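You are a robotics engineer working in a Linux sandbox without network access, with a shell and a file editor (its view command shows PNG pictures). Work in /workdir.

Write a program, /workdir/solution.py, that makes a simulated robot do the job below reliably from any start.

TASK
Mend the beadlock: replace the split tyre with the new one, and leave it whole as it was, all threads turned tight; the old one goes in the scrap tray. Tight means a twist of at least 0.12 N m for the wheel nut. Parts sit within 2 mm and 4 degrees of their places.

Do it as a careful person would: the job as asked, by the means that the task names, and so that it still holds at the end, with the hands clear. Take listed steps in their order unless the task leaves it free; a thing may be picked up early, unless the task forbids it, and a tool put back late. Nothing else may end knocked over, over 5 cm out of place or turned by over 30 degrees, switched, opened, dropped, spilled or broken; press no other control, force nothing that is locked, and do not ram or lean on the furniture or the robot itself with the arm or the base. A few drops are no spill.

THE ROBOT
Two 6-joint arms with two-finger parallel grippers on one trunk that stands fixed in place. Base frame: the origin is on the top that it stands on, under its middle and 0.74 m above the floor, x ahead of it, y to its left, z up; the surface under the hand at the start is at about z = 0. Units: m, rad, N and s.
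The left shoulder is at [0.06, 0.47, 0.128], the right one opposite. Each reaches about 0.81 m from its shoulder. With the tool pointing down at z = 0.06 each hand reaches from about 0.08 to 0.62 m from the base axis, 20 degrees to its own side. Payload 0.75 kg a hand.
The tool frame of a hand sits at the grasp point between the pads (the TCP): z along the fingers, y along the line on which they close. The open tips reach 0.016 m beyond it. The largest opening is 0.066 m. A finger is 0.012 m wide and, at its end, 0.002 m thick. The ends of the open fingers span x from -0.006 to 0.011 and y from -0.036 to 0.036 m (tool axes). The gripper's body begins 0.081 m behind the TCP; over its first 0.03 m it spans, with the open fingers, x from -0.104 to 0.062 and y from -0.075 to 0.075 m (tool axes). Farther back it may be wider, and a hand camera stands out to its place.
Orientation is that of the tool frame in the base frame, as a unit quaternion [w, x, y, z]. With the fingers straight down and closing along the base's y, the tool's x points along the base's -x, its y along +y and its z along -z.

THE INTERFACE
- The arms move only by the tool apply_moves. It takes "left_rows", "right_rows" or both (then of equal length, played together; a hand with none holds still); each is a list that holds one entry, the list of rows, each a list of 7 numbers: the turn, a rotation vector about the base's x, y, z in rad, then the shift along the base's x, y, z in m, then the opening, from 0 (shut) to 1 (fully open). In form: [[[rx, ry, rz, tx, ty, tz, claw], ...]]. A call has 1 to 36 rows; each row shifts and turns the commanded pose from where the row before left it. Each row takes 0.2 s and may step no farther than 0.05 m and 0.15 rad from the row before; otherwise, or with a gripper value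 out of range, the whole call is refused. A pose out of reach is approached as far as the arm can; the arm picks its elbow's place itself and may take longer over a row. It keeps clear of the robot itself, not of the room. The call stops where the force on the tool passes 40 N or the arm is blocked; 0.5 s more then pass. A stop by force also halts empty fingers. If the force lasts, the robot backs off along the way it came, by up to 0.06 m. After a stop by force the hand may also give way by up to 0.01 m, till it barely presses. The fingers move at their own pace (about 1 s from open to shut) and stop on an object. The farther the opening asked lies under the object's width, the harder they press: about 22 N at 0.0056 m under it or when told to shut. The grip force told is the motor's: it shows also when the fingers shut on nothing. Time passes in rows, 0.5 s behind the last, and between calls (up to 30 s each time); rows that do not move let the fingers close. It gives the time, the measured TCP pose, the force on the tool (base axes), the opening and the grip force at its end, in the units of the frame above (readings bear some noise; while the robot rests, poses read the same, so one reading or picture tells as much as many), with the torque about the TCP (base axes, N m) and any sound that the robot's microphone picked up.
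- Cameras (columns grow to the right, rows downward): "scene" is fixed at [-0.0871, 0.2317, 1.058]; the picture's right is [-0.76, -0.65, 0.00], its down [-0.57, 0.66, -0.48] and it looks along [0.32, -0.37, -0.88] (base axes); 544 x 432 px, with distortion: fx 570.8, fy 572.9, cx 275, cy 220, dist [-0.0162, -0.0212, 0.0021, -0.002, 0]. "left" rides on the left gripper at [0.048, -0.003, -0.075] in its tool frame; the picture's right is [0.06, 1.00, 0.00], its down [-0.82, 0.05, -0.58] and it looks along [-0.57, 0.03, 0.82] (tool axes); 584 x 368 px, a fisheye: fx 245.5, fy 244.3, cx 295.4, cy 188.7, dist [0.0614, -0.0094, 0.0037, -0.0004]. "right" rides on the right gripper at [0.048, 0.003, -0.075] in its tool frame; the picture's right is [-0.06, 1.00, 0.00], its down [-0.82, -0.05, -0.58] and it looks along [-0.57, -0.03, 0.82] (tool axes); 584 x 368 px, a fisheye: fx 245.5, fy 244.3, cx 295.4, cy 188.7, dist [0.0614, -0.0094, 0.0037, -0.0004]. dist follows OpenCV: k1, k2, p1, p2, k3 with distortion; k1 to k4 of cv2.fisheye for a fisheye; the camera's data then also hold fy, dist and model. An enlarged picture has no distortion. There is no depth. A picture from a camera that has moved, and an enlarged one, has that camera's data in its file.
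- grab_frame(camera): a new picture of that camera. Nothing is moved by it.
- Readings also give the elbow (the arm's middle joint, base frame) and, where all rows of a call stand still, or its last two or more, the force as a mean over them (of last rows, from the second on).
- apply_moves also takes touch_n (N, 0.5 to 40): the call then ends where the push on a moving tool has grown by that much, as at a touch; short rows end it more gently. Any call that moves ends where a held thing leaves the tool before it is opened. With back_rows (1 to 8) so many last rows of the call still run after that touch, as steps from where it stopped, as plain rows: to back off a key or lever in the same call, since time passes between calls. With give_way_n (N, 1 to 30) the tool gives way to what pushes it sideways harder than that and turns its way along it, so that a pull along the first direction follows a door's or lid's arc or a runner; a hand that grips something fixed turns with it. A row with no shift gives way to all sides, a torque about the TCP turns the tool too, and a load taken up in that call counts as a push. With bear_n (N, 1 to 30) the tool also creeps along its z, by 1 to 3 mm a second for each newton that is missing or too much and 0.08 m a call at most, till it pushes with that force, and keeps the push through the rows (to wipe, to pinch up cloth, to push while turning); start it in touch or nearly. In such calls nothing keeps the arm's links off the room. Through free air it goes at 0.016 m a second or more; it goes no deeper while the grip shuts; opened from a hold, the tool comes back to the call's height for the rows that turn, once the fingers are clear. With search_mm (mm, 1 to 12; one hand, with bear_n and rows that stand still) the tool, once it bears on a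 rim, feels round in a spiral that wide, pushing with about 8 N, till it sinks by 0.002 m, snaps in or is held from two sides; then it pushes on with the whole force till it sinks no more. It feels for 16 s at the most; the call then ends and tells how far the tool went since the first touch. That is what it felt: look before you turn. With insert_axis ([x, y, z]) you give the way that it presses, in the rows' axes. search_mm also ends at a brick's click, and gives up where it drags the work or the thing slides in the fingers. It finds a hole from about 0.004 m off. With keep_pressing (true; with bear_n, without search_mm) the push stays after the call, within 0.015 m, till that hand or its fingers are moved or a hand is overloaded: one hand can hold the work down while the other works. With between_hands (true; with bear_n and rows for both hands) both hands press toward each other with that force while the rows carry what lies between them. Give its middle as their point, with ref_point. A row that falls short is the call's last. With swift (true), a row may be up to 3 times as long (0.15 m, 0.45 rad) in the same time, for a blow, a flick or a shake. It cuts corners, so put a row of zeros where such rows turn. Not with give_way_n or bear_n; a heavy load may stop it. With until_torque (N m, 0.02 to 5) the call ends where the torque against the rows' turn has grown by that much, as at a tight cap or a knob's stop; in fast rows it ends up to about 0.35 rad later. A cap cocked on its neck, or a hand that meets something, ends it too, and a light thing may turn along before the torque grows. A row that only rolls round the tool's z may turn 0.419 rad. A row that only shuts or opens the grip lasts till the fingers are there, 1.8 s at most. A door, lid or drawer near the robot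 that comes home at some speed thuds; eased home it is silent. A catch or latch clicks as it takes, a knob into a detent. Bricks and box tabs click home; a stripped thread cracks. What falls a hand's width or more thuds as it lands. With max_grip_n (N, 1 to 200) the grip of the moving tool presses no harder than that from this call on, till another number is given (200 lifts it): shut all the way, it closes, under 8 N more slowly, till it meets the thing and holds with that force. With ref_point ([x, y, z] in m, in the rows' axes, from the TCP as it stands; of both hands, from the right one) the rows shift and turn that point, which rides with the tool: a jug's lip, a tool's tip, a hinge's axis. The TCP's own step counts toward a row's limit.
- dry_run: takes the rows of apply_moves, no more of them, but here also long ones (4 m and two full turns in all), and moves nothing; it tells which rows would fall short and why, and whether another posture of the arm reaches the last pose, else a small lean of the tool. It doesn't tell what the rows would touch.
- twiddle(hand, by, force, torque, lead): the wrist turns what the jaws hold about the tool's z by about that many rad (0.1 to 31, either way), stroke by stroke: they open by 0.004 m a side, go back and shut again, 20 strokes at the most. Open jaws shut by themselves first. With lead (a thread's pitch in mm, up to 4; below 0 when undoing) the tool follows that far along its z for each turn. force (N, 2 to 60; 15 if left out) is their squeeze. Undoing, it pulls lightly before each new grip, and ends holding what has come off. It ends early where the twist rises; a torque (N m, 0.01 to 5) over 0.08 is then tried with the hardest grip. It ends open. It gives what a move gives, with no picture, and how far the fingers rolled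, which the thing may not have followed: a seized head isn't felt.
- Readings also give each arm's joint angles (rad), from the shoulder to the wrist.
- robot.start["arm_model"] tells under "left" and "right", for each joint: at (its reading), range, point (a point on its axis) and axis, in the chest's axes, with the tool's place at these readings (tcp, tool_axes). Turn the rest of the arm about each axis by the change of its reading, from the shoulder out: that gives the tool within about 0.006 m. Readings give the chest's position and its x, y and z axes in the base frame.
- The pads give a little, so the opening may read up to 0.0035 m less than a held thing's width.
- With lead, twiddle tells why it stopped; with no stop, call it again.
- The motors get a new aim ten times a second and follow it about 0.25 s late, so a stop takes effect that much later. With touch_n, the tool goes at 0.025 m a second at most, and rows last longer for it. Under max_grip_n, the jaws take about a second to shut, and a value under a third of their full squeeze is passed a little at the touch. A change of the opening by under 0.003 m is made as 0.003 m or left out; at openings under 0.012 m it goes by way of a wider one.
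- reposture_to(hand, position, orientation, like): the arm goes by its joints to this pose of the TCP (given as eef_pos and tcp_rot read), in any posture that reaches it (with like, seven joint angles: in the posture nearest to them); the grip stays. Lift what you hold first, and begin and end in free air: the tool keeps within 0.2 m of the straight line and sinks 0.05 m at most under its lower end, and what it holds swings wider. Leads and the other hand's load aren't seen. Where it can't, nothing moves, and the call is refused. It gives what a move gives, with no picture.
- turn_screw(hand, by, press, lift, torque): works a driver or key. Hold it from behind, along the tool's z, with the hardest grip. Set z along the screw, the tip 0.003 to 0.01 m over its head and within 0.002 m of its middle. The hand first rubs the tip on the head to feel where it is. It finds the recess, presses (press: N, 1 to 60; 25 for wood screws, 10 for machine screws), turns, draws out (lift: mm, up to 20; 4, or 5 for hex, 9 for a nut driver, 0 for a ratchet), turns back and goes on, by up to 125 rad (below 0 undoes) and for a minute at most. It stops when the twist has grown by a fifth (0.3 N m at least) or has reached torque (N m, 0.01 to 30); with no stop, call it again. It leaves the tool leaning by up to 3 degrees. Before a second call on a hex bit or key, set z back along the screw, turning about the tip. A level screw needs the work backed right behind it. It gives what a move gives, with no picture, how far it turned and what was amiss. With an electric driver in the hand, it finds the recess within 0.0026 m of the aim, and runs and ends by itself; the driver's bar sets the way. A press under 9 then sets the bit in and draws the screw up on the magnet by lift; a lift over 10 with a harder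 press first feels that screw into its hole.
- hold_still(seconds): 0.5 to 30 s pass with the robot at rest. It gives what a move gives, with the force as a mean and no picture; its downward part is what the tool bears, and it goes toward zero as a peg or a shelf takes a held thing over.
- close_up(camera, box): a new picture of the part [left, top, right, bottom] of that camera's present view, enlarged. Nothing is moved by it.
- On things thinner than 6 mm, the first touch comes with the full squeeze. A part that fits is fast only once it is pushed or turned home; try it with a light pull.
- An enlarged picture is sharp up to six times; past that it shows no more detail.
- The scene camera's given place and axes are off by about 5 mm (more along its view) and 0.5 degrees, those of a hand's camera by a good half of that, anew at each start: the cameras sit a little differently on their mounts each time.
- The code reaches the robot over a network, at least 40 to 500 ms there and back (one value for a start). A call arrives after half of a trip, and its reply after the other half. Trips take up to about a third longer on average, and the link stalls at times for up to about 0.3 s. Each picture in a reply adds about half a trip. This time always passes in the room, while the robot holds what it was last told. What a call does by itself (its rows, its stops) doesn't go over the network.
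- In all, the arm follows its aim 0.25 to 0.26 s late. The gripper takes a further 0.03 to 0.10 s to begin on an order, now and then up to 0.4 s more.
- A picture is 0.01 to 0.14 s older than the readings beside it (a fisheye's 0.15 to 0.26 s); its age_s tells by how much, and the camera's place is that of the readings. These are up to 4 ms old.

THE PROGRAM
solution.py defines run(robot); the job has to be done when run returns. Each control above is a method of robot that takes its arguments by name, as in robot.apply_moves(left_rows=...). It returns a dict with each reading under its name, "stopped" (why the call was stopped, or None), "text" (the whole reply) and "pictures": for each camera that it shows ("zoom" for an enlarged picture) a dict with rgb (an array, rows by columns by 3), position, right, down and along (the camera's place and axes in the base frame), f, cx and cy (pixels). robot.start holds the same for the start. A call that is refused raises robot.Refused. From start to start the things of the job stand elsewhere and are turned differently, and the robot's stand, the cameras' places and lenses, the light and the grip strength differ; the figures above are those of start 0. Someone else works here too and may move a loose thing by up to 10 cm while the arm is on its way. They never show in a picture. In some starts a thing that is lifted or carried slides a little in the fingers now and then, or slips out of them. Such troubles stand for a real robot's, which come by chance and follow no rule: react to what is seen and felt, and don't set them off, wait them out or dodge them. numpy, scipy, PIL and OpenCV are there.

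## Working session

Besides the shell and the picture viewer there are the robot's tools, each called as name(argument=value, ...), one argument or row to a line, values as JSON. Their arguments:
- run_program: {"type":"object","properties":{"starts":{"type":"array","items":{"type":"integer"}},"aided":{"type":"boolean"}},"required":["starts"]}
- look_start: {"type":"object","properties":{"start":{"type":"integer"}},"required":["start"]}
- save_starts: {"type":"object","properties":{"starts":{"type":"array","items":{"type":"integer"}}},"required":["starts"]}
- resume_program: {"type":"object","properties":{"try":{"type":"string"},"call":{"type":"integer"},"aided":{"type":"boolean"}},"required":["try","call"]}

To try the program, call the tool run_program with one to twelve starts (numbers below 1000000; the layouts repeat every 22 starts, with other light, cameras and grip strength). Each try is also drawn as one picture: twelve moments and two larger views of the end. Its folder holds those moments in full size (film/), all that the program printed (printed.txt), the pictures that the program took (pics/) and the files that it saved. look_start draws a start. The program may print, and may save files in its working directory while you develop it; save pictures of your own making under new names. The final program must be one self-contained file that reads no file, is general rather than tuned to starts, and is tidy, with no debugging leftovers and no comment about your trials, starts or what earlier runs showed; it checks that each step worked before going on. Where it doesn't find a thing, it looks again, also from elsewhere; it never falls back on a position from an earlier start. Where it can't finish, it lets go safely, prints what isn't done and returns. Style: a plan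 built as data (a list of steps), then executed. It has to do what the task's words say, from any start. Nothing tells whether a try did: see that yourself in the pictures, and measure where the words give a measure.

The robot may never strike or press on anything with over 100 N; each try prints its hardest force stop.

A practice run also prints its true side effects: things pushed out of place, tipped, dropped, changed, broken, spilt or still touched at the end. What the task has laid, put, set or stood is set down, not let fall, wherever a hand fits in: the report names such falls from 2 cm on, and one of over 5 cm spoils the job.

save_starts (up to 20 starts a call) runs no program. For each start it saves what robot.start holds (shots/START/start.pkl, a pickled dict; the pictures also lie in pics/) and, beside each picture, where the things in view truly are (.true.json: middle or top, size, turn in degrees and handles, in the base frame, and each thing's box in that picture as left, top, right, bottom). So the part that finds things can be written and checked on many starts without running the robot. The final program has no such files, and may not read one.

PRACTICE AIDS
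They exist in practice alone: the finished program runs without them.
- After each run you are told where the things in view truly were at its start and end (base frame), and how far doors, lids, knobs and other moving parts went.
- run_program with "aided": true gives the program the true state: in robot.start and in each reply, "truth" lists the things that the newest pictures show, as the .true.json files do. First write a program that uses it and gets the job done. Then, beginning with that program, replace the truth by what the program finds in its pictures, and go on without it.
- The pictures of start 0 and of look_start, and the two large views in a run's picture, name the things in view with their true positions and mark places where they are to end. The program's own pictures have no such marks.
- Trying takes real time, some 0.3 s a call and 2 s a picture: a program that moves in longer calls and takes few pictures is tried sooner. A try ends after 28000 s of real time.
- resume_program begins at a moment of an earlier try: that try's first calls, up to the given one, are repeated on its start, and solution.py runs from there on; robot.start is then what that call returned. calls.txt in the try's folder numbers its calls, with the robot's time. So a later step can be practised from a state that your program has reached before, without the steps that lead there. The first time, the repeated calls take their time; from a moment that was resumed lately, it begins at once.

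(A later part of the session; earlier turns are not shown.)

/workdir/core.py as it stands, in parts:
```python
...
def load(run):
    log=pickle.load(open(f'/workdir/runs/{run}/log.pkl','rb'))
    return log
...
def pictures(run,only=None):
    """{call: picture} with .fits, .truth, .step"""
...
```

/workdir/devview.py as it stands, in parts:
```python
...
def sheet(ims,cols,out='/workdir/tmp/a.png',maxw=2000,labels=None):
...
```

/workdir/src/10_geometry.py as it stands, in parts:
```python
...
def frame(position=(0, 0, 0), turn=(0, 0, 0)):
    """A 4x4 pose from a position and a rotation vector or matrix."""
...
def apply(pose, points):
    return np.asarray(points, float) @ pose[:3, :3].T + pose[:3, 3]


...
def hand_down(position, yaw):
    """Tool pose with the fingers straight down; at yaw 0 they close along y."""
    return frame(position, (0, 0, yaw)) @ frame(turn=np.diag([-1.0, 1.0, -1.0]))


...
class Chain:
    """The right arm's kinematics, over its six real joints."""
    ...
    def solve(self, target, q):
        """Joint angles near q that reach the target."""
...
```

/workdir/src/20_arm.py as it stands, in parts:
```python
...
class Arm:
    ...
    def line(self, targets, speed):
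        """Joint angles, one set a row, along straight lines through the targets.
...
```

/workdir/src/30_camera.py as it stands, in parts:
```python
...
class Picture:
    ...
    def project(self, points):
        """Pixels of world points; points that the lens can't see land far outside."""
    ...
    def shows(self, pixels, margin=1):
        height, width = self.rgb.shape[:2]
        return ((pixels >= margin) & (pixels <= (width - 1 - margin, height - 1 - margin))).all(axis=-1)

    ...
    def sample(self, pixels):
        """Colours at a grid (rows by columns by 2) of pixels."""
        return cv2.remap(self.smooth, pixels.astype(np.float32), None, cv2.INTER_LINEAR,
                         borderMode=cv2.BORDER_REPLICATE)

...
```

run_program(
  starts=[18,20,2,3,6,7,9,10,11,15,16,19],
  aided=true,
)

```text
start 18: the program ran to its end; ended at 833 s after 449 calls; force stops 0; side effects: none; picture: runs/023_start18/film.png
truly, at the start (base frame, m): new tyre middle [0.081, -0.323, 0.013], turned -30.0 degrees; bead ring middle [0.197, -0.25, 0.069], turned -90.0 degrees; spoked wheel face middle [0.197, -0.25, 0.08], turned -90.0 degrees; wheel nut middle [0.197, -0.25, 0.094], turned -90.0 degrees; split tyre middle [0.197, -0.25, 0.052], turned -90.0 degrees; scrap tray top [0.154, -0.073, 0.004], turned -90.0 degrees; wheel leaflet middle [0.417, -0.313, 0.133], turned -102.0 degrees; wiring chart middle [0.456, 0.38, 0.133], turned -90.0 degrees; white plug middle [0.189, 0.329, 0.005], turned -90.0 degrees; blue plug middle [0.189, 0.271, 0.006], turned -90.0 degrees; blue plug middle [0.189, 0.219, 0.006], turned -90.0 degrees; scrap tray middle [0.154, -0.073, 0.015], turned -90.0 degrees; blue lead middle [0.092, 0.245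, 0.003]
truly, at the end (base frame, m): new tyre middle [0.197, -0.249, 0.052], turned -91.0 degrees; bead ring middle [0.198, -0.25, 0.069], turned -91.0 degrees; spoked wheel face middle [0.197, -0.25, 0.08], turned -87.0 degrees; wheel nut middle [0.197, -0.25, 0.094], turned -154.0 degrees; split tyre middle [0.152, -0.073, 0.017], turned -90.0 degrees; scrap tray top [0.154, -0.073, 0.004], turned -90.0 degrees; wiring chart middle [0.456, 0.38, 0.133], turned -90.0 degrees; scrap tray middle [0.154, -0.073, 0.015], turned -90.0 degrees; wheel leaflet middle [0.417, -0.313, 0.133], turned -102.0 degrees; white plug middle [0.189, 0.329, 0.005], turned -90.0 degrees; blue plug middle [0.189, 0.271, 0.006], turned -90.0 degrees; blue plug middle [0.189, 0.219, 0.006], turned -90.0 degrees; blue lead middle [0.092, 0.245, 0.003]
The beadlock is mended.
cpu 14 s

start 20: the program ran to its end; ended at 515 s after 208 calls; force stops 0; side effects: none; picture: runs/023_start20/film.png
truly, at the start (base frame, m): new tyre middle [0.151, -0.351, 0.013], turned -137.0 degrees; bead ring middle [0.197, -0.25, 0.069], turned -90.0 degrees; spoked wheel face middle [0.197, -0.25, 0.08], turned -90.0 degrees; wheel nut middle [0.197, -0.25, 0.094], turned -90.0 degrees; split tyre middle [0.197, -0.25, 0.052], turned -90.0 degrees; scrap tray top [0.133, -0.11, 0.004], turned -65.0 degrees; wiring chart middle [0.456, 0.38, 0.133], turned -90.0 degrees; wheel leaflet middle [0.442, -0.254, 0.133], turned -101.0 degrees; white plug middle [0.189, 0.329, 0.005], turned -90.0 degrees; blue plug middle [0.189, 0.271, 0.006], turned -90.0 degrees; scrap tray middle [0.133, -0.11, 0.015], turned -65.0 degrees; blue plug middle [0.189, 0.219, 0.006], turned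 -90.0 degrees
truly, at the end (base frame, m): new tyre middle [0.151, -0.351, 0.013], turned -137.0 degrees; bead ring middle [0.197, -0.25, 0.069], turned -90.0 degrees; spoked wheel face middle [0.197, -0.25, 0.08], turned -74.0 degrees; wheel nut middle [0.259, -0.039, 0.008], turned -101.0 degrees; split tyre middle [0.197, -0.25, 0.052], turned -90.0 degrees; scrap tray top [0.133, -0.11, 0.004], turned -65.0 degrees; wiring chart middle [0.456, 0.38, 0.133], turned -90.0 degrees; scrap tray middle [0.133, -0.11, 0.015], turned -65.0 degrees; wheel leaflet middle [0.442, -0.254, 0.133], turned -101.0 degrees; white plug middle [0.189, 0.329, 0.005], turned -90.0 degrees; blue plug middle [0.189, 0.271, 0.006], turned -90.0 degrees; blue plug middle [0.189, 0.219, 0.006], turned -90.0 degrees
   !! call 132 stopped: stopped in row 6 (right hand): the held thing left the tool; the commanded pose is now the measured one
set the face aside: stopped in row 6 (right hand): the held thing left the tool; the commanded pose is now the measured one
set the face aside: the wheel face isn't to be seen
set the face aside: the wheel face isn't to be seen
set the face aside: the wheel face isn't to be seen
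set the face aside: the wheel face isn't to be seen
Not done: set the face aside; set the bead ring aside; put the split tyre in the scrap tray; put on the new tyre; put on the bead ring; put on the face; put on 
cpu 14 s

start 2: the program ran to its end; ended at 91 s after 57 calls; force stops 0; side effects: none; picture: runs/023_start2/film.png
truly, at the start (base frame, m): new tyre middle [0.293, -0.037, 0.013], turned -173.0 degrees; bead ring middle [0.347, -0.15, 0.069], turned -90.0 degrees; spoked wheel face middle [0.347, -0.15, 0.08], turned -90.0 degrees; wheel nut middle [0.347, -0.15, 0.094], turned -90.0 degrees; split tyre middle [0.347, -0.15, 0.052], turned -90.0 degrees; scrap tray top [0.345, -0.325, 0.004], turned -121.0 degrees; scrap tray middle [0.345, -0.325, 0.015], turned -121.0 degrees; white plug middle [0.339, 0.429, 0.005], turned -90.0 degrees; wiring chart middle [0.606, 0.48, 0.133], turned -90.0 degrees; blue plug middle [0.339, 0.371, 0.006], turned -90.0 degrees; blue plug middle [0.339, 0.319, 0.006], turned -90.0 degrees; blue lead middle [0.242, 0.345, 0.003]; red plug middle [0.339, 0.261, 0.006], turned -90.0 degrees; wheel leaflet middle [0.59, -0.204, 0.133], turned -101.0 degrees; red plug middle [0.339, 0.209, 0.006], turned -90.0 degrees; red lead middle [0.242, 0.235, 0.003]
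truly, at the end (base frame, m): new tyre middle [0.293, -0.037, 0.013], turned -173.0 degrees; bead ring middle [0.347, -0.15, 0.069], turned -90.0 degrees; spoked wheel face middle [0.347, -0.15, 0.08], turned -90.0 degrees; wheel nut middle [0.347, -0.15, 0.094], turned -90.0 degrees; split tyre middle [0.347, -0.15, 0.052], turned -90.0 degrees; scrap tray top [0.345, -0.325, 0.004], turned -121.0 degrees; white plug middle [0.339, 0.429, 0.005], turned -90.0 degrees; wiring chart middle [0.606, 0.48, 0.133], turned -90.0 degrees; blue plug middle [0.339, 0.371, 0.006], turned -90.0 degrees; blue plug middle [0.339, 0.319, 0.006], turned -90.0 degrees; scrap tray middle [0.345, -0.325, 0.015], turned -121.0 degrees; blue lead middle [0.242, 0.345, 0.003]; red plug middle [0.339, 0.261, 0.006], turned -90.0 degrees; red plug middle [0.339, 0.209, 0.006], turned -90.0 degrees; red lead middle [0.242, 0.235, 0.003]; wheel leaflet middle [0.59, -0.204, 0.133], turned -101.0 degrees
ide); the commanded pose is now the measured one
find the new tyre and the tray: stopped in row 4 (right hand): the arm was blocked (upper arm on something outside); the commanded pose is now the measured one
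   !! call 37 stopped: stopped in row 4 (right hand): the arm was blocked (upper arm on something outside); the commanded pose is now the measured one
find the new tyre and the tray: stopped in row 4 (right hand): the arm was blocked (upper arm on something outside); the commanded pose is now the measured one
   !! call 40 stopped: stopped in row 4 (right hand): the arm was blocked (upper arm on something outside); the commanded pose is now the measured one
find the new tyre and the tray: stopped in row 4 (right hand): the arm was blocked (upper arm on something outside); the commanded pose is now the measured one
   !! call 43 stopped: stopped in row 4 (right hand): the arm was blocked (upper arm on something outside); the commanded pose is now the measured one
take the hand clear: stopped in row 4 (right hand): the arm was blocked (upper arm on something outside); the commanded pose is now the measured one
   !! call 46 stopped: stopped in row 4 (right hand): the arm was blocked (upper arm on something outside); the commanded pose is now the measured one
take the hand clear: stopped in row 4 (right hand): the arm was blocked (upper arm on something outside); the commanded pose is now the measured one
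   !! call 49 stopped: stopped in row 4 (right hand): the arm was blocked (upper arm on something outside); the commanded pose is now the measured one
take the hand clear: stopped in row 4 (right hand): the arm was blocked (upper arm on something outside); the commanded pose is now the measured one
   !! call 52 stopped: stopped in row 4 (right hand): the arm was blocked (upper arm on something outside); the commanded pose is now the measured one
take the hand clear: stopped in row 4 (right hand): the arm was blocked (upper arm on something outside); the commanded pose is now the measured one
   !! call 55 stopped: stopped in row 4 (right hand): the arm was blocked (upper arm on something outside); the commanded pose is now the measured one
take the hand clear: stopped in row 4 (right hand): the arm was blocked (upper arm on something outside); the commanded pose is now the measured one
Not done: find the new tyre and the tray; unscrew the wheel nut; set the nut aside; set the face aside; set the bead ring aside; put the split tyre in the scrap
cpu 3 s

start 3: the program ran to its end; ended at 86 s after 57 calls; force stops 0; side effects: none; picture: runs/023_start3/film.png
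truly, at the start (base frame, m): new tyre middle [0.396, -0.335, 0.013], turned -3.0 degrees; bead ring middle [0.347, -0.15, 0.069], turned -90.0 degrees; spoked wheel face middle [0.347, -0.15, 0.08], turned -90.0 degrees; wheel nut middle [0.347, -0.15, 0.094], turned -90.0 degrees; split tyre middle [0.347, -0.15, 0.052], turned -90.0 degrees; scrap tray top [0.253, -0.02, 0.004], turned -74.0 degrees; wiring chart middle [0.606, 0.48, 0.133], turned -90.0 degrees; white plug middle [0.339, 0.429, 0.005], turned -90.0 degrees; blue plug middle [0.339, 0.371, 0.006], turned -90.0 degrees; blue plug middle [0.339, 0.319, 0.006], turned -90.0 degrees; blue lead middle [0.242, 0.345, 0.003]; red plug middle [0.339, 0.261, 0.006], turned -90.0 degrees; wheel leaflet middle [0.581, -0.168, 0.133], turned -89.0 degrees; red plug middle [0.339, 0.209, 0.006], turned -90.0 degrees; red lead middle [0.242, 0.235, 0.003]; scrap tray middle [0.253, -0.02, 0.015], turned -74.0 degrees
truly, at the end (base frame, m): new tyre middle [0.396, -0.335, 0.013], turned -3.0 degrees; bead ring middle [0.347, -0.15, 0.069], turned -90.0 degrees; spoked wheel face middle [0.347, -0.15, 0.08], turned -90.0 degrees; wheel nut middle [0.347, -0.15, 0.094], turned -90.0 degrees; split tyre middle [0.347, -0.15, 0.052], turned -90.0 degrees; scrap tray top [0.253, -0.02, 0.004], turned -74.0 degrees; wiring chart middle [0.606, 0.48, 0.133], turned -90.0 degrees; white plug middle [0.339, 0.429, 0.005], turned -90.0 degrees; blue plug middle [0.339, 0.371, 0.006], turned -90.0 degrees; blue plug middle [0.339, 0.319, 0.006], turned -90.0 degrees; blue lead middle [0.242, 0.345, 0.003]; red plug middle [0.339, 0.261, 0.006], turned -90.0 degrees; red plug middle [0.339, 0.209, 0.006], turned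 -90.0 degrees; red lead middle [0.242, 0.235, 0.003]; scrap tray middle [0.253, -0.02, 0.015], turned -74.0 degrees
ide); the commanded pose is now the measured one
find the new tyre and the tray: stopped in row 4 (right hand): the arm was blocked (upper arm on something outside); the commanded pose is now the measured one
   !! call 37 stopped: stopped in row 4 (right hand): the arm was blocked (upper arm on something outside); the commanded pose is now the measured one
find the new tyre and the tray: stopped in row 4 (right hand): the arm was blocked (upper arm on something outside); the commanded pose is now the measured one
   !! call 40 stopped: stopped in row 4 (right hand): the arm was blocked (upper arm on something outside); the commanded pose is now the measured one
find the new tyre and the tray: stopped in row 4 (right hand): the arm was blocked (upper arm on something outside); the commanded pose is now the measured one
   !! call 43 stopped: stopped in row 4 (right hand): the arm was blocked (upper arm on something outside); the commanded pose is now the measured one
take the hand clear: stopped in row 4 (right hand): the arm was blocked (upper arm on something outside); the commanded pose is now the measured one
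   !! call 46 stopped: stopped in row 4 (right hand): the arm was blocked (upper arm on something outside); the commanded pose is now the measured one
take the hand clear: stopped in row 4 (right hand): the arm was blocked (upper arm on something outside); the commanded pose is now the measured one
   !! call 49 stopped: stopped in row 4 (right hand): the arm was blocked (upper arm on something outside); the commanded pose is now the measured one
take the hand clear: stopped in row 4 (right hand): the arm was blocked (upper arm on something outside); the commanded pose is now the measured one
   !! call 52 stopped: stopped in row 4 (right hand): the arm was blocked (upper arm on something outside); the commanded pose is now the measured one
take the hand clear: stopped in row 4 (right hand): the arm was blocked (upper arm on something outside); the commanded pose is now the measured one
   !! call 55 stopped: stopped in row 4 (right hand): the arm was blocked (upper arm on something outside); the commanded pose is now the measured one
take the hand clear: stopped in row 4 (right hand): the arm was blocked (upper arm on something outside); the commanded pose is now the measured one
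Not done: find the new tyre and the tray; unscrew the wheel nut; set the nut aside; set the face aside; set the bead ring aside; put the split tyre in the scrap
cpu 3 s

start 6: the program ran to its end; ended at 828 s after 415 calls; force stops 0; side effects: none; picture: runs/023_start6/film.png
truly, at the start (base frame, m): new tyre middle [0.173, -0.377, 0.013], turned -80.0 degrees; bead ring middle [0.247, -0.25, 0.069], turned -90.0 degrees; spoked wheel face middle [0.247, -0.25, 0.08], turned -90.0 degrees; wheel nut middle [0.247, -0.25, 0.094], turned -90.0 degrees; split tyre middle [0.247, -0.25, 0.052], turned -90.0 degrees; scrap tray top [0.236, -0.077, 0.004], turned -116.0 degrees; wiring chart middle [0.506, 0.38, 0.133], turned -90.0 degrees; wheel leaflet middle [0.457, -0.357, 0.133], turned -82.0 degrees; white plug middle [0.239, 0.329, 0.005], turned -90.0 degrees; blue plug middle [0.239, 0.271, 0.006], turned -90.0 degrees; blue plug middle [0.239, 0.219, 0.006], turned -90.0 degrees; blue lead middle [0.142, 0.245, 0.003]; scrap tray middle [0.236, -0.077, 0.015], turned -116.0 degrees; red plug middle [0.239, 0.161, 0.006], turned -90.0 degrees
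truly, at the end (base frame, m): new tyre middle [0.247, -0.249, 0.052], turned -127.0 degrees; bead ring middle [0.248, -0.25, 0.069], turned -92.0 degrees; spoked wheel face middle [0.247, -0.25, 0.08], turned -91.0 degrees; wheel nut middle [0.247, -0.25, 0.094], turned -153.0 degrees; split tyre middle [0.236, -0.077, 0.017], turned -90.0 degrees; scrap tray top [0.236, -0.077, 0.004], turned -116.0 degrees; wiring chart middle [0.506, 0.38, 0.133], turned -90.0 degrees; scrap tray middle [0.236, -0.077, 0.015], turned -116.0 degrees; white plug middle [0.239, 0.329, 0.005], turned -90.0 degrees; blue plug middle [0.239, 0.271, 0.006], turned -90.0 degrees; wheel leaflet middle [0.457, -0.357, 0.133], turned -82.0 degrees; blue plug middle [0.239, 0.219, 0.006], turned -90.0 degrees; blue lead middle [0.142, 0.245, 0.003]; red plug middle [0.239, 0.161, 0.006], turned -90.0 degrees
The beadlock is mended.
cpu 13 s

start 7: the program ran to its end; ended at 810 s after 426 calls; force stops 0; side effects: none; picture: runs/023_start7/film.png
truly, at the start (base frame, m): new tyre middle [0.126, -0.258, 0.013], turned -153.0 degrees; bead ring middle [0.247, -0.2, 0.069], turned -90.0 degrees; spoked wheel face middle [0.247, -0.2, 0.08], turned -90.0 degrees; wheel nut middle [0.247, -0.2, 0.094], turned -90.0 degrees; split tyre middle [0.247, -0.2, 0.052], turned -90.0 degrees; scrap tray top [0.189, 0.011, 0.004], turned -88.0 degrees; wiring chart middle [0.506, 0.43, 0.133], turned -90.0 degrees; wheel leaflet middle [0.475, -0.311, 0.133], turned -85.0 degrees; white plug middle [0.239, 0.379, 0.005], turned -90.0 degrees; blue plug middle [0.239, 0.321, 0.006], turned -90.0 degrees; blue plug middle [0.239, 0.269, 0.006], turned -90.0 degrees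; blue lead middle [0.142, 0.295, 0.003]; red plug middle [0.239, 0.211, 0.006], turned -90.0 degrees; red plug middle [0.239, 0.159, 0.006], turned -90.0 degrees
truly, at the end (base frame, m): new tyre middle [0.247, -0.199, 0.052], turned -168.0 degrees; bead ring middle [0.247, -0.2, 0.069], turned -95.0 degrees; spoked wheel face middle [0.247, -0.199, 0.08], turned -88.0 degrees; wheel nut middle [0.247, -0.2, 0.094], turned -118.0 degrees; split tyre middle [0.191, 0.012, 0.017], turned -89.0 degrees; scrap tray top [0.19, 0.011, 0.004], turned -88.0 degrees; wiring chart middle [0.506, 0.43, 0.133], turned -90.0 degrees; white plug middle [0.239, 0.379, 0.005], turned -90.0 degrees; blue plug middle [0.239, 0.321, 0.006], turned -90.0 degrees; blue plug middle [0.239, 0.269, 0.006], turned -90.0 degrees; scrap tray middle [0.19, 0.011, 0.015], turned -88.0 degrees; blue lead middle [0.142, 0.295, 0.003]; red plug middle [0.239, 0.211, 0.006], turned -90.0 degrees; wheel leaflet middle [0.475, -0.311, 0.133], turned -85.0 degrees
The beadlock is mended.
cpu 14 s

start 9: the program ran to its end; ended at 852 s after 480 calls; force stops 1, the hardest at 44 N; side effects: none; picture: runs/023_start9/film.png
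truly, at the start (base frame, m): new tyre middle [0.237, -0.319, 0.013], turned -6.0 degrees; bead ring middle [0.247, -0.2, 0.069], turned -90.0 degrees; spoked wheel face middle [0.247, -0.2, 0.08], turned -90.0 degrees; wheel nut middle [0.247, -0.2, 0.094], turned -90.0 degrees; split tyre middle [0.247, -0.2, 0.052], turned -90.0 degrees; scrap tray top [0.26, -0.029, 0.004], turned -97.0 degrees; wiring chart middle [0.506, 0.43, 0.133], turned -90.0 degrees; wheel leaflet middle [0.468, -0.297, 0.133], turned -89.0 degrees; white plug middle [0.239, 0.379, 0.005], turned -90.0 degrees; blue plug middle [0.239, 0.321, 0.006], turned -90.0 degrees; blue plug middle [0.239, 0.269, 0.006], turned -90.0 degrees; red plug middle [0.239, 0.211, 0.006], turned -90.0 degrees; blue lead middle [0.142, 0.295, 0.003]; red plug middle [0.239, 0.159, 0.006], turned -90.0 degrees
truly, at the end (base frame, m): new tyre middle [0.247, -0.199, 0.052], turned -7.0 degrees; bead ring middle [0.248, -0.2, 0.069], turned -94.0 degrees; spoked wheel face middle [0.247, -0.2, 0.08], turned -89.0 degrees; wheel nut middle [0.247, -0.2, 0.094], turned 169.0 degrees; split tyre middle [0.261, -0.028, 0.017], turned -90.0 degrees; scrap tray top [0.26, -0.029, 0.004], turned -97.0 degrees; wiring chart middle [0.506, 0.43, 0.133], turned -90.0 degrees; white plug middle [0.239, 0.379, 0.005], turned -90.0 degrees; blue plug middle [0.239, 0.321, 0.006], turned -90.0 degrees; blue plug middle [0.239, 0.269, 0.006], turned -90.0 degrees; scrap tray middle [0.26, -0.029, 0.015], turned -97.0 degrees; wheel leaflet middle [0.468, -0.297, 0.133], turned -89.0 degrees; red plug middle [0.239, 0.211, 0.006], turned -90.0 degrees; blue lead middle [0.142, 0.295, 0.003]; red plug middle [0.239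, 0.159, 0.006], turned -90.0 degrees
   !! call 271 stopped: stopped in row 7 (right hand): the force on the tool passed its limit at 44 N (the readings are from after the stop); the commanded pose
put on the face: stopped in row 7 (right hand): the force on the tool passed its limit at 44 N (the readings are from after the stop); the commanded pose is now
put on the face: the wheel face isn't in the fingers as it was taken
The beadlock is mended.
cpu 16 s

start 10: the program ran to its end; ended at 847 s after 420 calls; force stops 0; side effects: none; picture: runs/023_start10/film.png
truly, at the start (base frame, m): new tyre middle [0.244, -0.313, 0.013], turned 40.0 degrees; bead ring middle [0.247, -0.2, 0.069], turned -90.0 degrees; spoked wheel face middle [0.247, -0.2, 0.08], turned -90.0 degrees; wheel nut middle [0.247, -0.2, 0.094], turned -90.0 degrees; split tyre middle [0.247, -0.2, 0.052], turned -90.0 degrees; scrap tray top [0.209, -0.028, 0.004], turned -101.0 degrees; wiring chart middle [0.506, 0.43, 0.133], turned -90.0 degrees; wheel leaflet middle [0.434, -0.193, 0.133], turned -92.0 degrees; white plug middle [0.239, 0.379, 0.005], turned -90.0 degrees; blue plug middle [0.239, 0.321, 0.006], turned -90.0 degrees; blue plug middle [0.239, 0.269, 0.006], turned -90.0 degrees; blue lead middle [0.142, 0.295, 0.003]; red plug middle [0.239, 0.211, 0.006], turned -90.0 degrees; scrap tray middle [0.209, -0.028, 0.015], turned -101.0 degrees
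truly, at the end (base frame, m): new tyre middle [0.247, -0.199, 0.052], turned 40.0 degrees; bead ring middle [0.247, -0.2, 0.069], turned -92.0 degrees; spoked wheel face middle [0.247, -0.2, 0.08], turned -90.0 degrees; wheel nut middle [0.247, -0.2, 0.094], turned 159.0 degrees; split tyre middle [0.209, -0.027, 0.017], turned -105.0 degrees; scrap tray top [0.209, -0.028, 0.004], turned -101.0 degrees; wiring chart middle [0.506, 0.43, 0.133], turned -90.0 degrees; white plug middle [0.239, 0.379, 0.005], turned -90.0 degrees; blue plug middle [0.239, 0.321, 0.006], turned -90.0 degrees; scrap tray middle [0.209, -0.028, 0.015], turned -101.0 degrees; wheel leaflet middle [0.434, -0.193, 0.133], turned -92.0 degrees; blue plug middle [0.239, 0.269, 0.006], turned -90.0 degrees; blue lead middle [0.142, 0.295, 0.003]; red plug middle [0.239, 0.211, 0.006], turned -90.0 degrees
The beadlock is mended.
cpu 14 s

start 11: the program ran to its end; ended at 807 s after 441 calls; force stops 0; side effects: none; picture: runs/023_start11/film.png
truly, at the start (base frame, m): new tyre middle [0.251, -0.26, 0.013], turned -92.0 degrees; bead ring middle [0.347, -0.3, 0.069], turned -90.0 degrees; spoked wheel face middle [0.347, -0.3, 0.08], turned -90.0 degrees; wheel nut middle [0.347, -0.3, 0.094], turned -90.0 degrees; split tyre middle [0.347, -0.3, 0.052], turned -90.0 degrees; scrap tray top [0.289, -0.118, 0.004], turned -80.0 degrees; wiring chart middle [0.606, 0.33, 0.133], turned -90.0 degrees; wheel leaflet middle [0.545, -0.202, 0.133], turned -84.0 degrees; white plug middle [0.339, 0.279, 0.005], turned -90.0 degrees; blue plug middle [0.339, 0.221, 0.006], turned -90.0 degrees; scrap tray middle [0.289, -0.118, 0.015], turned -80.0 degrees;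 blue plug middle [0.339, 0.169, 0.006], turned -90.0 degrees; blue lead middle [0.242, 0.195, 0.003]
truly, at the end (base frame, m): new tyre middle [0.348, -0.3, 0.052], turned -156.0 degrees; bead ring middle [0.348, -0.3, 0.069], turned -90.0 degrees; spoked wheel face middle [0.348, -0.3, 0.08], turned -89.0 degrees; wheel nut middle [0.347, -0.3, 0.094], turned 161.0 degrees; split tyre middle [0.289, -0.117, 0.017], turned -90.0 degrees; scrap tray top [0.289, -0.118, 0.004], turned -80.0 degrees; wiring chart middle [0.606, 0.33, 0.133], turned -90.0 degrees; white plug middle [0.339, 0.279, 0.005], turned -90.0 degrees; scrap tray middle [0.289, -0.118, 0.015], turned -80.0 degrees; blue plug middle [0.339, 0.221, 0.006], turned -90.0 degrees; blue plug middle [0.339, 0.169, 0.006], turned -90.0 degrees; blue lead middle [0.242, 0.195, 0.003]
The beadlock is mended.
cpu 15 s

start 15: the program ran to its end; ended at 901 s after 516 calls; force stops 0; side effects: none; picture: runs/023_start15/film.png
truly, at the start (base frame, m): new tyre middle [0.209, -0.178, 0.013], turned -12.0 degrees; bead ring middle [0.347, -0.2, 0.069], turned -90.0 degrees; spoked wheel face middle [0.347, -0.2, 0.08], turned -90.0 degrees; wheel nut middle [0.347, -0.2, 0.094], turned -90.0 degrees; split tyre middle [0.347, -0.2, 0.052], turned -90.0 degrees; scrap tray top [0.319, -0.037, 0.004], turned -58.0 degrees; white plug middle [0.339, 0.379, 0.005], turned -90.0 degrees; blue plug middle [0.339, 0.321, 0.006], turned -90.0 degrees; blue lead middle [0.242, 0.295, 0.003]; blue plug middle [0.339, 0.269, 0.006], turned -90.0 degrees; wiring chart middle [0.606, 0.43, 0.133], turned -90.0 degrees; red plug middle [0.339, 0.211, 0.006], turned -90.0 degrees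; red lead middle [0.242, 0.185, 0.003]; red plug middle [0.339, 0.159, 0.006], turned -90.0 degrees
truly, at the end (base frame, m): new tyre middle [0.347, -0.199, 0.052], turned -13.0 degrees; bead ring middle [0.348, -0.2, 0.069], turned -92.0 degrees; spoked wheel face middle [0.347, -0.2, 0.08], turned -87.0 degrees; wheel nut middle [0.347, -0.2, 0.094], turned -134.0 degrees; split tyre middle [0.319, -0.036, 0.017], turned -89.0 degrees; scrap tray top [0.319, -0.037, 0.004], turned -58.0 degrees; white plug middle [0.339, 0.379, 0.005], turned -90.0 degrees; blue plug middle [0.339, 0.321, 0.006], turned -90.0 degrees; blue lead middle [0.242, 0.295, 0.003]; blue plug middle [0.339, 0.269, 0.006], turned -90.0 degrees; wiring chart middle [0.606, 0.43, 0.133], turned -90.0 degrees; scrap tray middle [0.319, -0.037, 0.015], turned -58.0 degrees; red plug middle [0.339, 0.211, 0.006], turned -90.0 degrees; red lead middle [0.242, 0.185, 0.003]; red plug middle [0.339, 0.159, 0.006], turned -90.0 degrees
put on the nut: the wheel nut doesn't go on
The beadlock is mended.
cpu 18 s

start 16: the program ran to its end; ended at 789 s after 419 calls; force stops 0; side effects: none; picture: runs/023_start16/film.png
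truly, at the start (base frame, m): new tyre middle [0.352, -0.323, 0.013], turned 139.0 degrees; bead ring middle [0.347, -0.2, 0.069], turned -90.0 degrees; spoked wheel face middle [0.347, -0.2, 0.08], turned -90.0 degrees; wheel nut middle [0.347, -0.2, 0.094], turned -90.0 degrees; split tyre middle [0.347, -0.2, 0.052], turned -90.0 degrees; scrap tray top [0.237, -0.107, 0.004], turned -91.0 degrees; wiring chart middle [0.606, 0.43, 0.133], turned -90.0 degrees; white plug middle [0.339, 0.379, 0.005], turned -90.0 degrees; blue plug middle [0.339, 0.321, 0.006], turned -90.0 degrees; blue plug middle [0.339, 0.269, 0.006], turned -90.0 degrees; blue lead middle [0.242, 0.295, 0.003]; wheel leaflet middle [0.575, -0.146, 0.133], turned -81.0 degrees; red plug middle [0.339, 0.211, 0.006], turned -90.0 degrees; red plug middle [0.339, 0.159, 0.006], turned -90.0 degrees; red lead middle [0.242, 0.185, 0.003]; scrap tray middle [0.237, -0.107, 0.015], turned -91.0 degrees
truly, at the end (base frame, m): new tyre middle [0.347, -0.2, 0.052], turned 138.0 degrees; bead ring middle [0.347, -0.2, 0.069], turned -91.0 degrees; spoked wheel face middle [0.348, -0.2, 0.08], turned -89.0 degrees; wheel nut middle [0.347, -0.2, 0.094], turned 174.0 degrees; split tyre middle [0.238, -0.105, 0.017], turned -90.0 degrees; scrap tray top [0.237, -0.107, 0.004], turned -91.0 degrees; wiring chart middle [0.606, 0.43, 0.133], turned -90.0 degrees; white plug middle [0.339, 0.379, 0.005], turned -90.0 degrees; blue plug middle [0.339, 0.321, 0.006], turned -90.0 degrees; scrap tray middle [0.237, -0.107, 0.015], turned -91.0 degrees; blue plug middle [0.339, 0.269, 0.006], turned -90.0 degrees; blue lead middle [0.242, 0.295, 0.003]; red plug middle [0.339, 0.211, 0.006], turned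 -90.0 degrees; red plug middle [0.339, 0.159, 0.006], turned -90.0 degrees; red lead middle [0.242, 0.185, 0.003]
The beadlock is mended.
cpu 14 s

start 19: the program ran to its end; ended at 831 s after 412 calls; force stops 0; side effects: none; picture: runs/023_start19/film.png
truly, at the start (base frame, m): new tyre middle [0.402, -0.348, 0.013], turned 49.0 degrees; bead ring middle [0.347, -0.25, 0.069], turned -90.0 degrees; spoked wheel face middle [0.347, -0.25, 0.08], turned -90.0 degrees; wheel nut middle [0.347, -0.25, 0.094], turned -90.0 degrees; split tyre middle [0.347, -0.25, 0.052], turned -90.0 degrees; scrap tray top [0.268, -0.07, 0.004], turned -122.0 degrees; wiring chart middle [0.606, 0.38, 0.133], turned -90.0 degrees; white plug middle [0.339, 0.329, 0.005], turned -90.0 degrees; blue plug middle [0.339, 0.271, 0.006], turned -90.0 degrees; blue plug middle [0.339, 0.219, 0.006], turned -90.0 degrees; blue lead middle [0.242, 0.245, 0.003]; red plug middle [0.339, 0.161, 0.006], turned -90.0 degrees
truly, at the end (base frame, m): new tyre middle [0.347, -0.249, 0.052], turned 79.0 degrees; bead ring middle [0.347, -0.249, 0.069], turned -92.0 degrees; spoked wheel face middle [0.347, -0.249, 0.08], turned -89.0 degrees; wheel nut middle [0.347, -0.25, 0.094], turned -135.0 degrees; split tyre middle [0.268, -0.069, 0.017], turned -90.0 degrees; scrap tray top [0.268, -0.07, 0.004], turned -122.0 degrees; wiring chart middle [0.606, 0.38, 0.133], turned -90.0 degrees; white plug middle [0.339, 0.329, 0.005], turned -90.0 degrees; blue plug middle [0.339, 0.271, 0.006], turned -90.0 degrees; scrap tray middle [0.268, -0.07, 0.015], turned -122.0 degrees; blue plug middle [0.339, 0.219, 0.006], turned -90.0 degrees; blue lead middle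 [0.242, 0.245, 0.003]; red plug middle [0.339, 0.161, 0.006], turned -90.0 degrees
The beadlock is mended.
cpu 15 s
```

```bash
cd /workdir; head -30 runs/023_start2/out.txt | cut -c1-200; cat > q.py <<'E'
from core import *
log=load('023_start2'); n=0
for name,kw,r in log:
    if name in('note',): continue
    if name=='apply_moves' and 8<=n<=34: print(n,len(kw['right_rows'][0]),r['right_eef_pos'],r['right_joint angles'],r['right_elbow'],r['right_force'],(r['stopped'] or '')[:40])
    n+=1
print(log[0][2]['arm_model']['right'])
E
python3 q.py; ls runs/023_start2 runs/023_start2/film
```

```text
== find the stand call 0 t 0
  3 fingers n 94 0.98 at [135.5 -236.3 302.5] d[5.1 1.1 2.3] tilt 0.9
  7 fingers n 96 1.00 at [382.5 -160.9 199.6] d[5.5 1.7 2.4] tilt 0.5
  9 whole n282 0.77 at [359.1 -153.9 0.4] d[0.4 0.6 0.4] tilt 2.4 hand [17.2 7.3 197.1] w65.9
  11 whole n256 0.81 at [343.5 -142.2 -0.2] d[-0.1 0.3 -0.2] tilt 0.2 hand [3.8 1.1 154.4] w65.9
  13 whole n186 0.76 at [340.5 -145.6 -0.5] d[-2.1 -2.4 -0.5] tilt 0.1 hand [-48.7 -61.8 162.3] w65.9
  15 whole n166 0.71 at [342.6 -144.2 -0.5] d[0.1 0.1 -0.5] tilt 0.0 hand [-49.7 57. 163.9] w65.9
  17 whole n245 0.76 at [343.4 -144.4 0.3] d[0.6 -0.5 0.3] tilt 0.1 hand [3.8 -2.8 160.3] w65.9
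  19 whole n243 0.76 at [343.6 -143.7 0.1] d[0.7 0.4 0.1] tilt 0.4 hand [-0.6 -1.6 153.3] w65.9
  21 whole n271 0.85 at [343.8 -144.2 -0.] d[0.2 -0.1 -0.] tilt 0.2 hand [-1.5 1.6 132.7] w65.9
== find the new tyre and the tray call 21 t 38
   !! call 28 stopped: stopped in row 4 (right hand): the arm was blocked (upper arm on something outside); the commanded pose is now the measured one
find the new tyre and the tray: stopped in row 4 (right hand): the arm was blocked (upper arm on something outside); the commanded pose is now the measured one
   !! call 31 stopped: stopped in row 4 (right hand): the arm was blocked (upper arm on something outside); the commanded pose is now the measured one
find the new tyre and the tray: stopped in row 4 (right hand): the arm was blocked (upper arm on something outside); the commanded pose is now the measured one
   !! call 34 stopped: stopped in row 4 (right hand): the arm was blocked (upper arm on something outside); the commanded pose is now the measured one
find the new tyre and the tray: stopped in row 4 (right hand): the arm was blocked (upper arm on something outside); the commanded pose is now the measured one
   !! call 37 stopped: stopped in row 4 (right hand): the arm was blocked (upper arm on something outside); the commanded pose is now the measured one
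find the new tyre and the tray: stopped in row 4 (right hand): the arm was blocked (upper arm on something outside); the commanded pose is now the measured one
   !! call 40 stopped: stopped in row 4 (right hand): the arm was blocked (upper arm on something outside); the commanded pose is now the measured one
find the new tyre and the tray: stopped in row 4 (right hand): the arm was blocked (upper arm on something outside); the commanded pose is now the measured one
== put away what is held call 42 t 71
== take the hand clear call 42 t 71
   !! call 43 stopped: stopped in row 4 (right hand): the arm was blocked (upper arm on something outside); the commanded pose is now the measured one
take the hand clear: stopped in row 4 (right hand): the arm was blocked (upper arm on something outside); the commanded pose is now the measured one
   !! call 46 stopped: stopped in row 4 (right hand): the arm was blocked (upper arm on something outside); the commanded pose is now the measured one
take the hand clear: stopped in row 4 (right hand): the arm was blocked (upper arm on something outside); the commanded pose is now the measured one
   !! call 49 stopped: stopped in row 4 (right hand): the arm was blocked (upper arm on something outside); the commanded pose is now the measured one
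take the hand clear: stopped in row 4 (right hand): the arm was blocked (upper arm on something outside); the commanded pose is now the measured one
   !! call 52 stopped: stopped in row 4 (right hand): the arm was blocked (upper arm on something outside); the commanded pose is now the measured one
10 16 [0.35, -0.1486, 0.1539] [0.859, 0.286, 0.0, 1.436, -0.049, 1.447, 2.264] [0.1529, -0.362, 0.3992] [-0.2, -0.5, -2.7] 
12 14 [0.2992, -0.0892, 0.1617] [1.026, 0.319, 0.0, 1.361, -0.037, 1.457, 1.038] [0.1381, -0.341, 0.3941] [-0.7, -2.5, -0.4] 
14 8 [0.2982, -0.2086, 0.1616] [0.852, -0.005, 0.0, 1.801, -0.037, 1.33, 0.89] [0.0978, -0.426, 0.4279] [-2.1, -3.5, -3.3] 
16 15 [0.3491, -0.1475, 0.1599] [0.85, 0.267, 0.0, 1.447, -0.023, 1.431, -0.511] [0.15, -0.3681, 0.4022] [-1.2, -2.0, -1.6] 
18 17 [0.3499, -0.1501, 0.1527] [0.852, 0.269, 0.0, 1.466, -0.04, 1.414, -2.103] [0.1499, -0.3669, 0.4009] [-3.8, -4.4, -2.0] 
20 28 [0.3465, -0.1493, 0.1321] [0.866, 0.274, 0.0, 1.529, -0.051, 1.342, 0.911] [0.1497, -0.3647, 0.4012] [-4.1, -3.3, -2.5] 
22 19 [0.1391, -0.242, 0.3047] [1.281, -0.363, 0.0, 1.684, -0.054, 1.813, 1.325] [0.045, -0.5191, 0.4301] [0.8, -0.9, -1.1] 
24 12 [0.2847, -0.2083, 0.2985] [0.881, -0.026, 0.0, 1.367, -0.037, 1.796, 0.923] [0.0931, -0.43, 0.429] [-5.6, -6.0, -6.9] 
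26 13 [0.2271, -0.3856, 0.3031] [0.513, -0.538, 0.0, 1.817, -0.042, 1.85, 0.555] [-0.0291, -0.52, 0.4158] [1.2, 1.2, -0.5] 
28 17 [0.2293, -0.3808, 0.3036] [0.529, -0.525, 0.0, 1.808, -0.044, 1.847, 0.574] [-0.0262, -0.5198, 0.417] [1.8, 2.2, 2.2] stopped in row 4 (right hand): the arm w
29 1 [0.2293, -0.3809, 0.3035] [0.527, -0.525, 0.0, 1.808, -0.044, 1.847, 0.574] [-0.0262, -0.5198, 0.417] [2.5, 2.5, 3.1] 
30 5 [0.2292, -0.3811, 0.3033] [0.527, -0.527, 0.0, 1.808, -0.044, 1.847, 0.574] [-0.0262, -0.5198, 0.417] [1.2, 2.8, 3.2] 
31 12 [0.2287, -0.3797, 0.3031] [0.531, -0.525, 0.0, 1.808, -0.038, 1.847, 0.595] [-0.0252, -0.5198, 0.417] [0.2, 0.9, 1.6] stopped in row 4 (right hand): the arm w
32 1 [0.2287, -0.3798, 0.303] [0.531, -0.525, 0.0, 1.808, -0.038, 1.847, 0.595] [-0.0252, -0.5198, 0.417] [-0.7, 0.7, 0.8] 
33 5 [0.2288, -0.3799, 0.3029] [0.531, -0.525, 0.0, 1.808, -0.038, 1.847, 0.595] [-0.0252, -0.5198, 0.417] [-0.6, 1.2, 0.5] 
34 12 [0.2297, -0.3805, 0.303] [0.532, -0.524, 0.0, 1.808, -0.047, 1.845, 0.623] [-0.025, -0.52, 0.418] [0.1, -1.9, 1.4] stopped in row 4 (right hand): the arm w
{'at': [0.36582, -0.15341, 0.0, 1.6537, 0.00105, 1.65126, 0.36198], 'range': [[-3.05433, 3.05433], [-1.81514, 1.22173], [0.0, 0.0], [0.03491, 3.10669], [-3.05433, 3.05433], [-1.8326, 2.19911], [-3.05433, 3.05433]], 'point': [[0.06, -0.47, -0.048], [0.06, -0.47, 0.0], [0.06, -0.47, 0.0], [0.0722, -0.4653, 0.3056], [0.2585, -0.394, 0.3197], [0.3516, -0.3583, 0.3267], [0.3506, -0.3586, 0.222]], 'axis': [[0.0, 0.0, 1.0], [-0.3577, 0.9338, 0.0], [0.0, 0.0, 0.0], [-0.3577, 0.9338, 0.0], [0.9315, 0.3568, 0.0704], [-0.3578, 0.9338, 0.0011], [-0.0098, -0.0025, -0.9999]], 'slides': [False, False, False, False, False, False, False], 'tcp': [0.3497, -0.3588, 0.127], 'tool_axes': [[-1.0, -0.0031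, 0.009], [-0.0031, 1.0, -0.0025], [-0.009, -0.0025, -1.0]]}
runs/023_start2:
calls.txt
film
film.png
log.pkl
out.txt
pics
printed.txt
solution.py

runs/023_start2/film:
00_0s.png
01_6s.png
02_22s.png
03_31s.png
04_38s.png
05_43s.png
06_56s.png
07_63s.png
08_68s.png
09_75s.png
10_87s.png
11_91s.png
```

View /workdir/runs/023_start2/film.png

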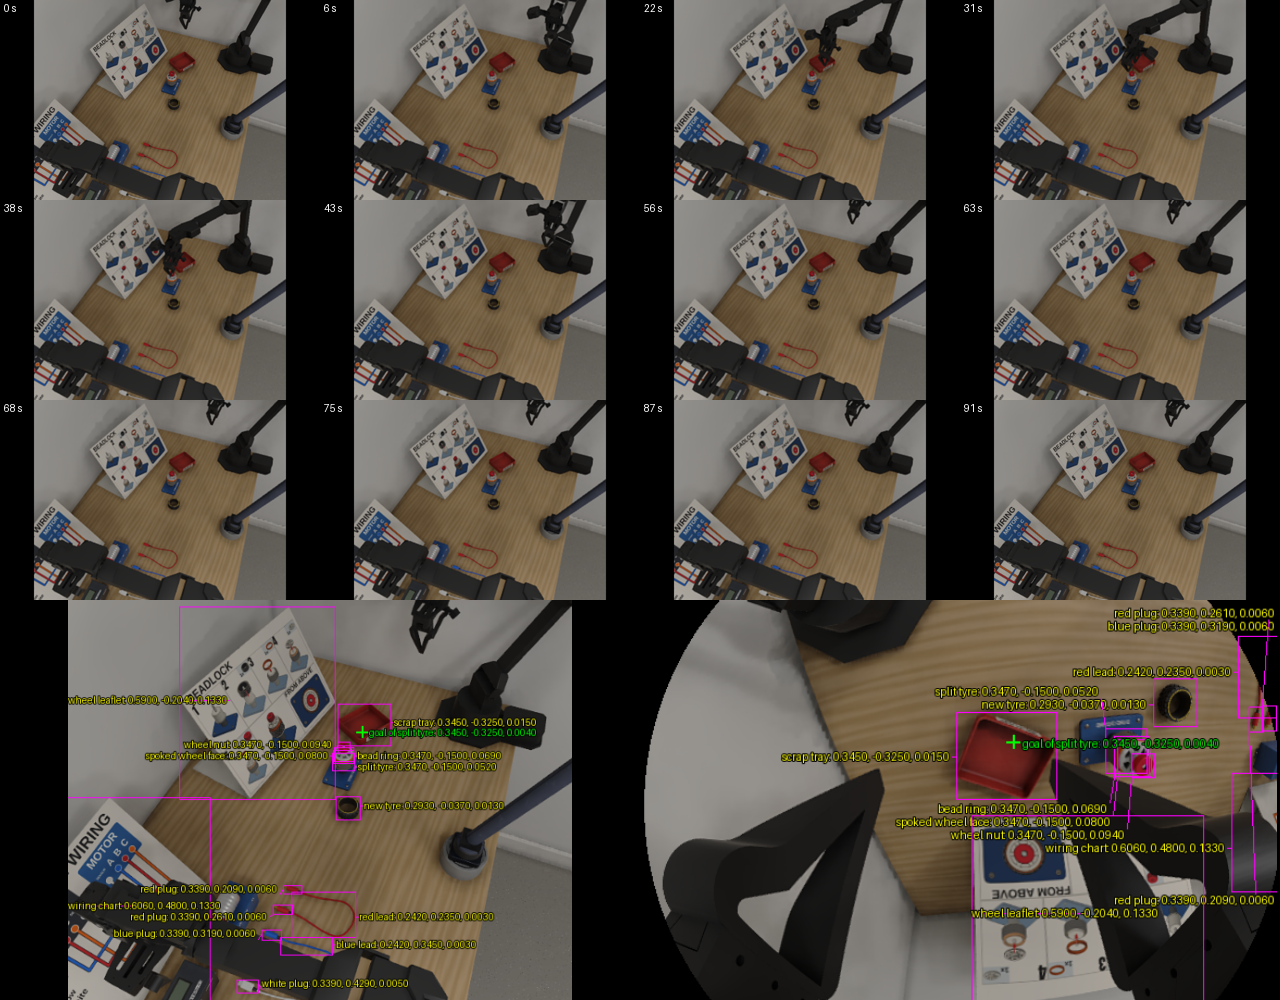

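```bash
cd /workdir; cat > q.py <<'E'
from devview import *
log=load('023_start2'); ch=Chain(log[0][2])
def elbow(q):
    pose=np.eye(4)
    for axis,point,angle in list(zip(ch.axes,ch.points,q-ch.home))[:2]:
        turn=cv2.Rodrigues(axis*angle)[0]; pose=pose@frame(point-turn@point,turn)
    return apply(pose,ch.points[2])
print('elbow offset (mm) by reach (cols) and z')
for z in (0.02,0.075,0.145,0.21,0.26,0.30):
    row=[]
    for r in (0.12,0.15,0.18,0.21,0.24,0.27,0.3,0.33):
        q=ch.solve(hand_down((0.06+r,-0.47,z),0),ch.home); row.append('%5.0f'%((elbow(q)[0]-0.06)*1000))
    print(z,*row)
import glob
for d in sorted(glob.glob('runs/02[23]*')):
    log=load(d[5:]); e=np.array([r['right_elbow'] for n,kw,r in log if n=='apply_moves']); print(d[5:],log[0][2]['right_elbow'],e[:,1].min(),[t['centre'][1] for t in log[0][2]['truth'] if 'nut' in t['name']])
ims=[]
CELLS=np.stack(np.meshgrid(np.arange(-0.15,0.7,0.002),np.arange(-0.85,0.15,0.002),0.0),axis=-1)[:,:,0]
for run in ('023_start2','023_start3','023_start7','023_start18'):
    ps=pictures(run,lambda n,s:'tray' in s and 'new' in s)
    p=list(ps.values())[2]; im=p.sample(p.project(CELLS)).astype(np.uint8); im[~p.shows(p.project(CELLS))]=0
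    for y in np.arange(-0.8,0.1,0.1): cv2.line(im,(0,int((y+0.85)/0.002)),(60,int((y+0.85)/0.002)),(0,255,0)); cv2.line(im,(200,int((y+0.85)/0.002)),(215,int((y+0.85)/0.002)),(0,255,0))
    ims.append(im[::-1])
sheet(ims,4)
E
python3 q.py
```

```text
elbow offset (mm) by reach (cols) and z
0.02  -109   -67   -32    -0    29    55    80   103
0.075  -157  -117   -81   -46   -14    16    44    71
0.145  -178  -145  -112   -79   -47   -16    14    43
0.21  -178  -149  -120   -90   -59   -29     1    31
0.26  -170  -143  -116   -87   -58   -29     1    31
0.3  -159  -134  -107   -80   -51   -22     8    38
022_start1 [0.0849, -0.4631, 0.4331] -0.5199 [-0.2]
022_start12 [0.0469, -0.472, 0.4341] -0.525 [-0.2]
022_start14 [0.04, -0.472, 0.433] -0.5901 [-0.3]
022_start18 [0.0519, -0.4759, 0.4339] -0.564 [-0.25]
022_start20 [0.0081, -0.495, 0.4279] -0.5701 [-0.25]
022_start4 [0.083, -0.4641, 0.4329] -0.5262 [-0.35]
023_start10 [0.0529, -0.475, 0.4341] -0.5371 [-0.2]
023_start11 [0.0561, -0.4719, 0.434] -0.5198 [-0.3]
023_start15 [0.0309, -0.4899, 0.4318] -0.526 [-0.2]
023_start16 [0.1069, -0.461, 0.43] -0.521 [-0.2]
023_start18 [0.0519, -0.4759, 0.4339] -0.5859 [-0.25]
023_start19 [0.034, -0.4709, 0.433] -0.5211 [-0.25]
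023_start2 [0.0721, -0.4649, 0.434] -0.5211 [-0.15]
023_start20 [0.0081, -0.495, 0.4279] -0.5721 [-0.25]
023_start3 [0.071, -0.464, 0.4339] -0.522 [-0.15]
023_start6 [-0.0099, -0.4859, 0.4251] -0.553 [-0.25]
023_start7 [0.0601, -0.47, 0.434] -0.5228 [-0.2]
023_start9 [0.0479, -0.474, 0.434] -0.5269 [-0.2]
```

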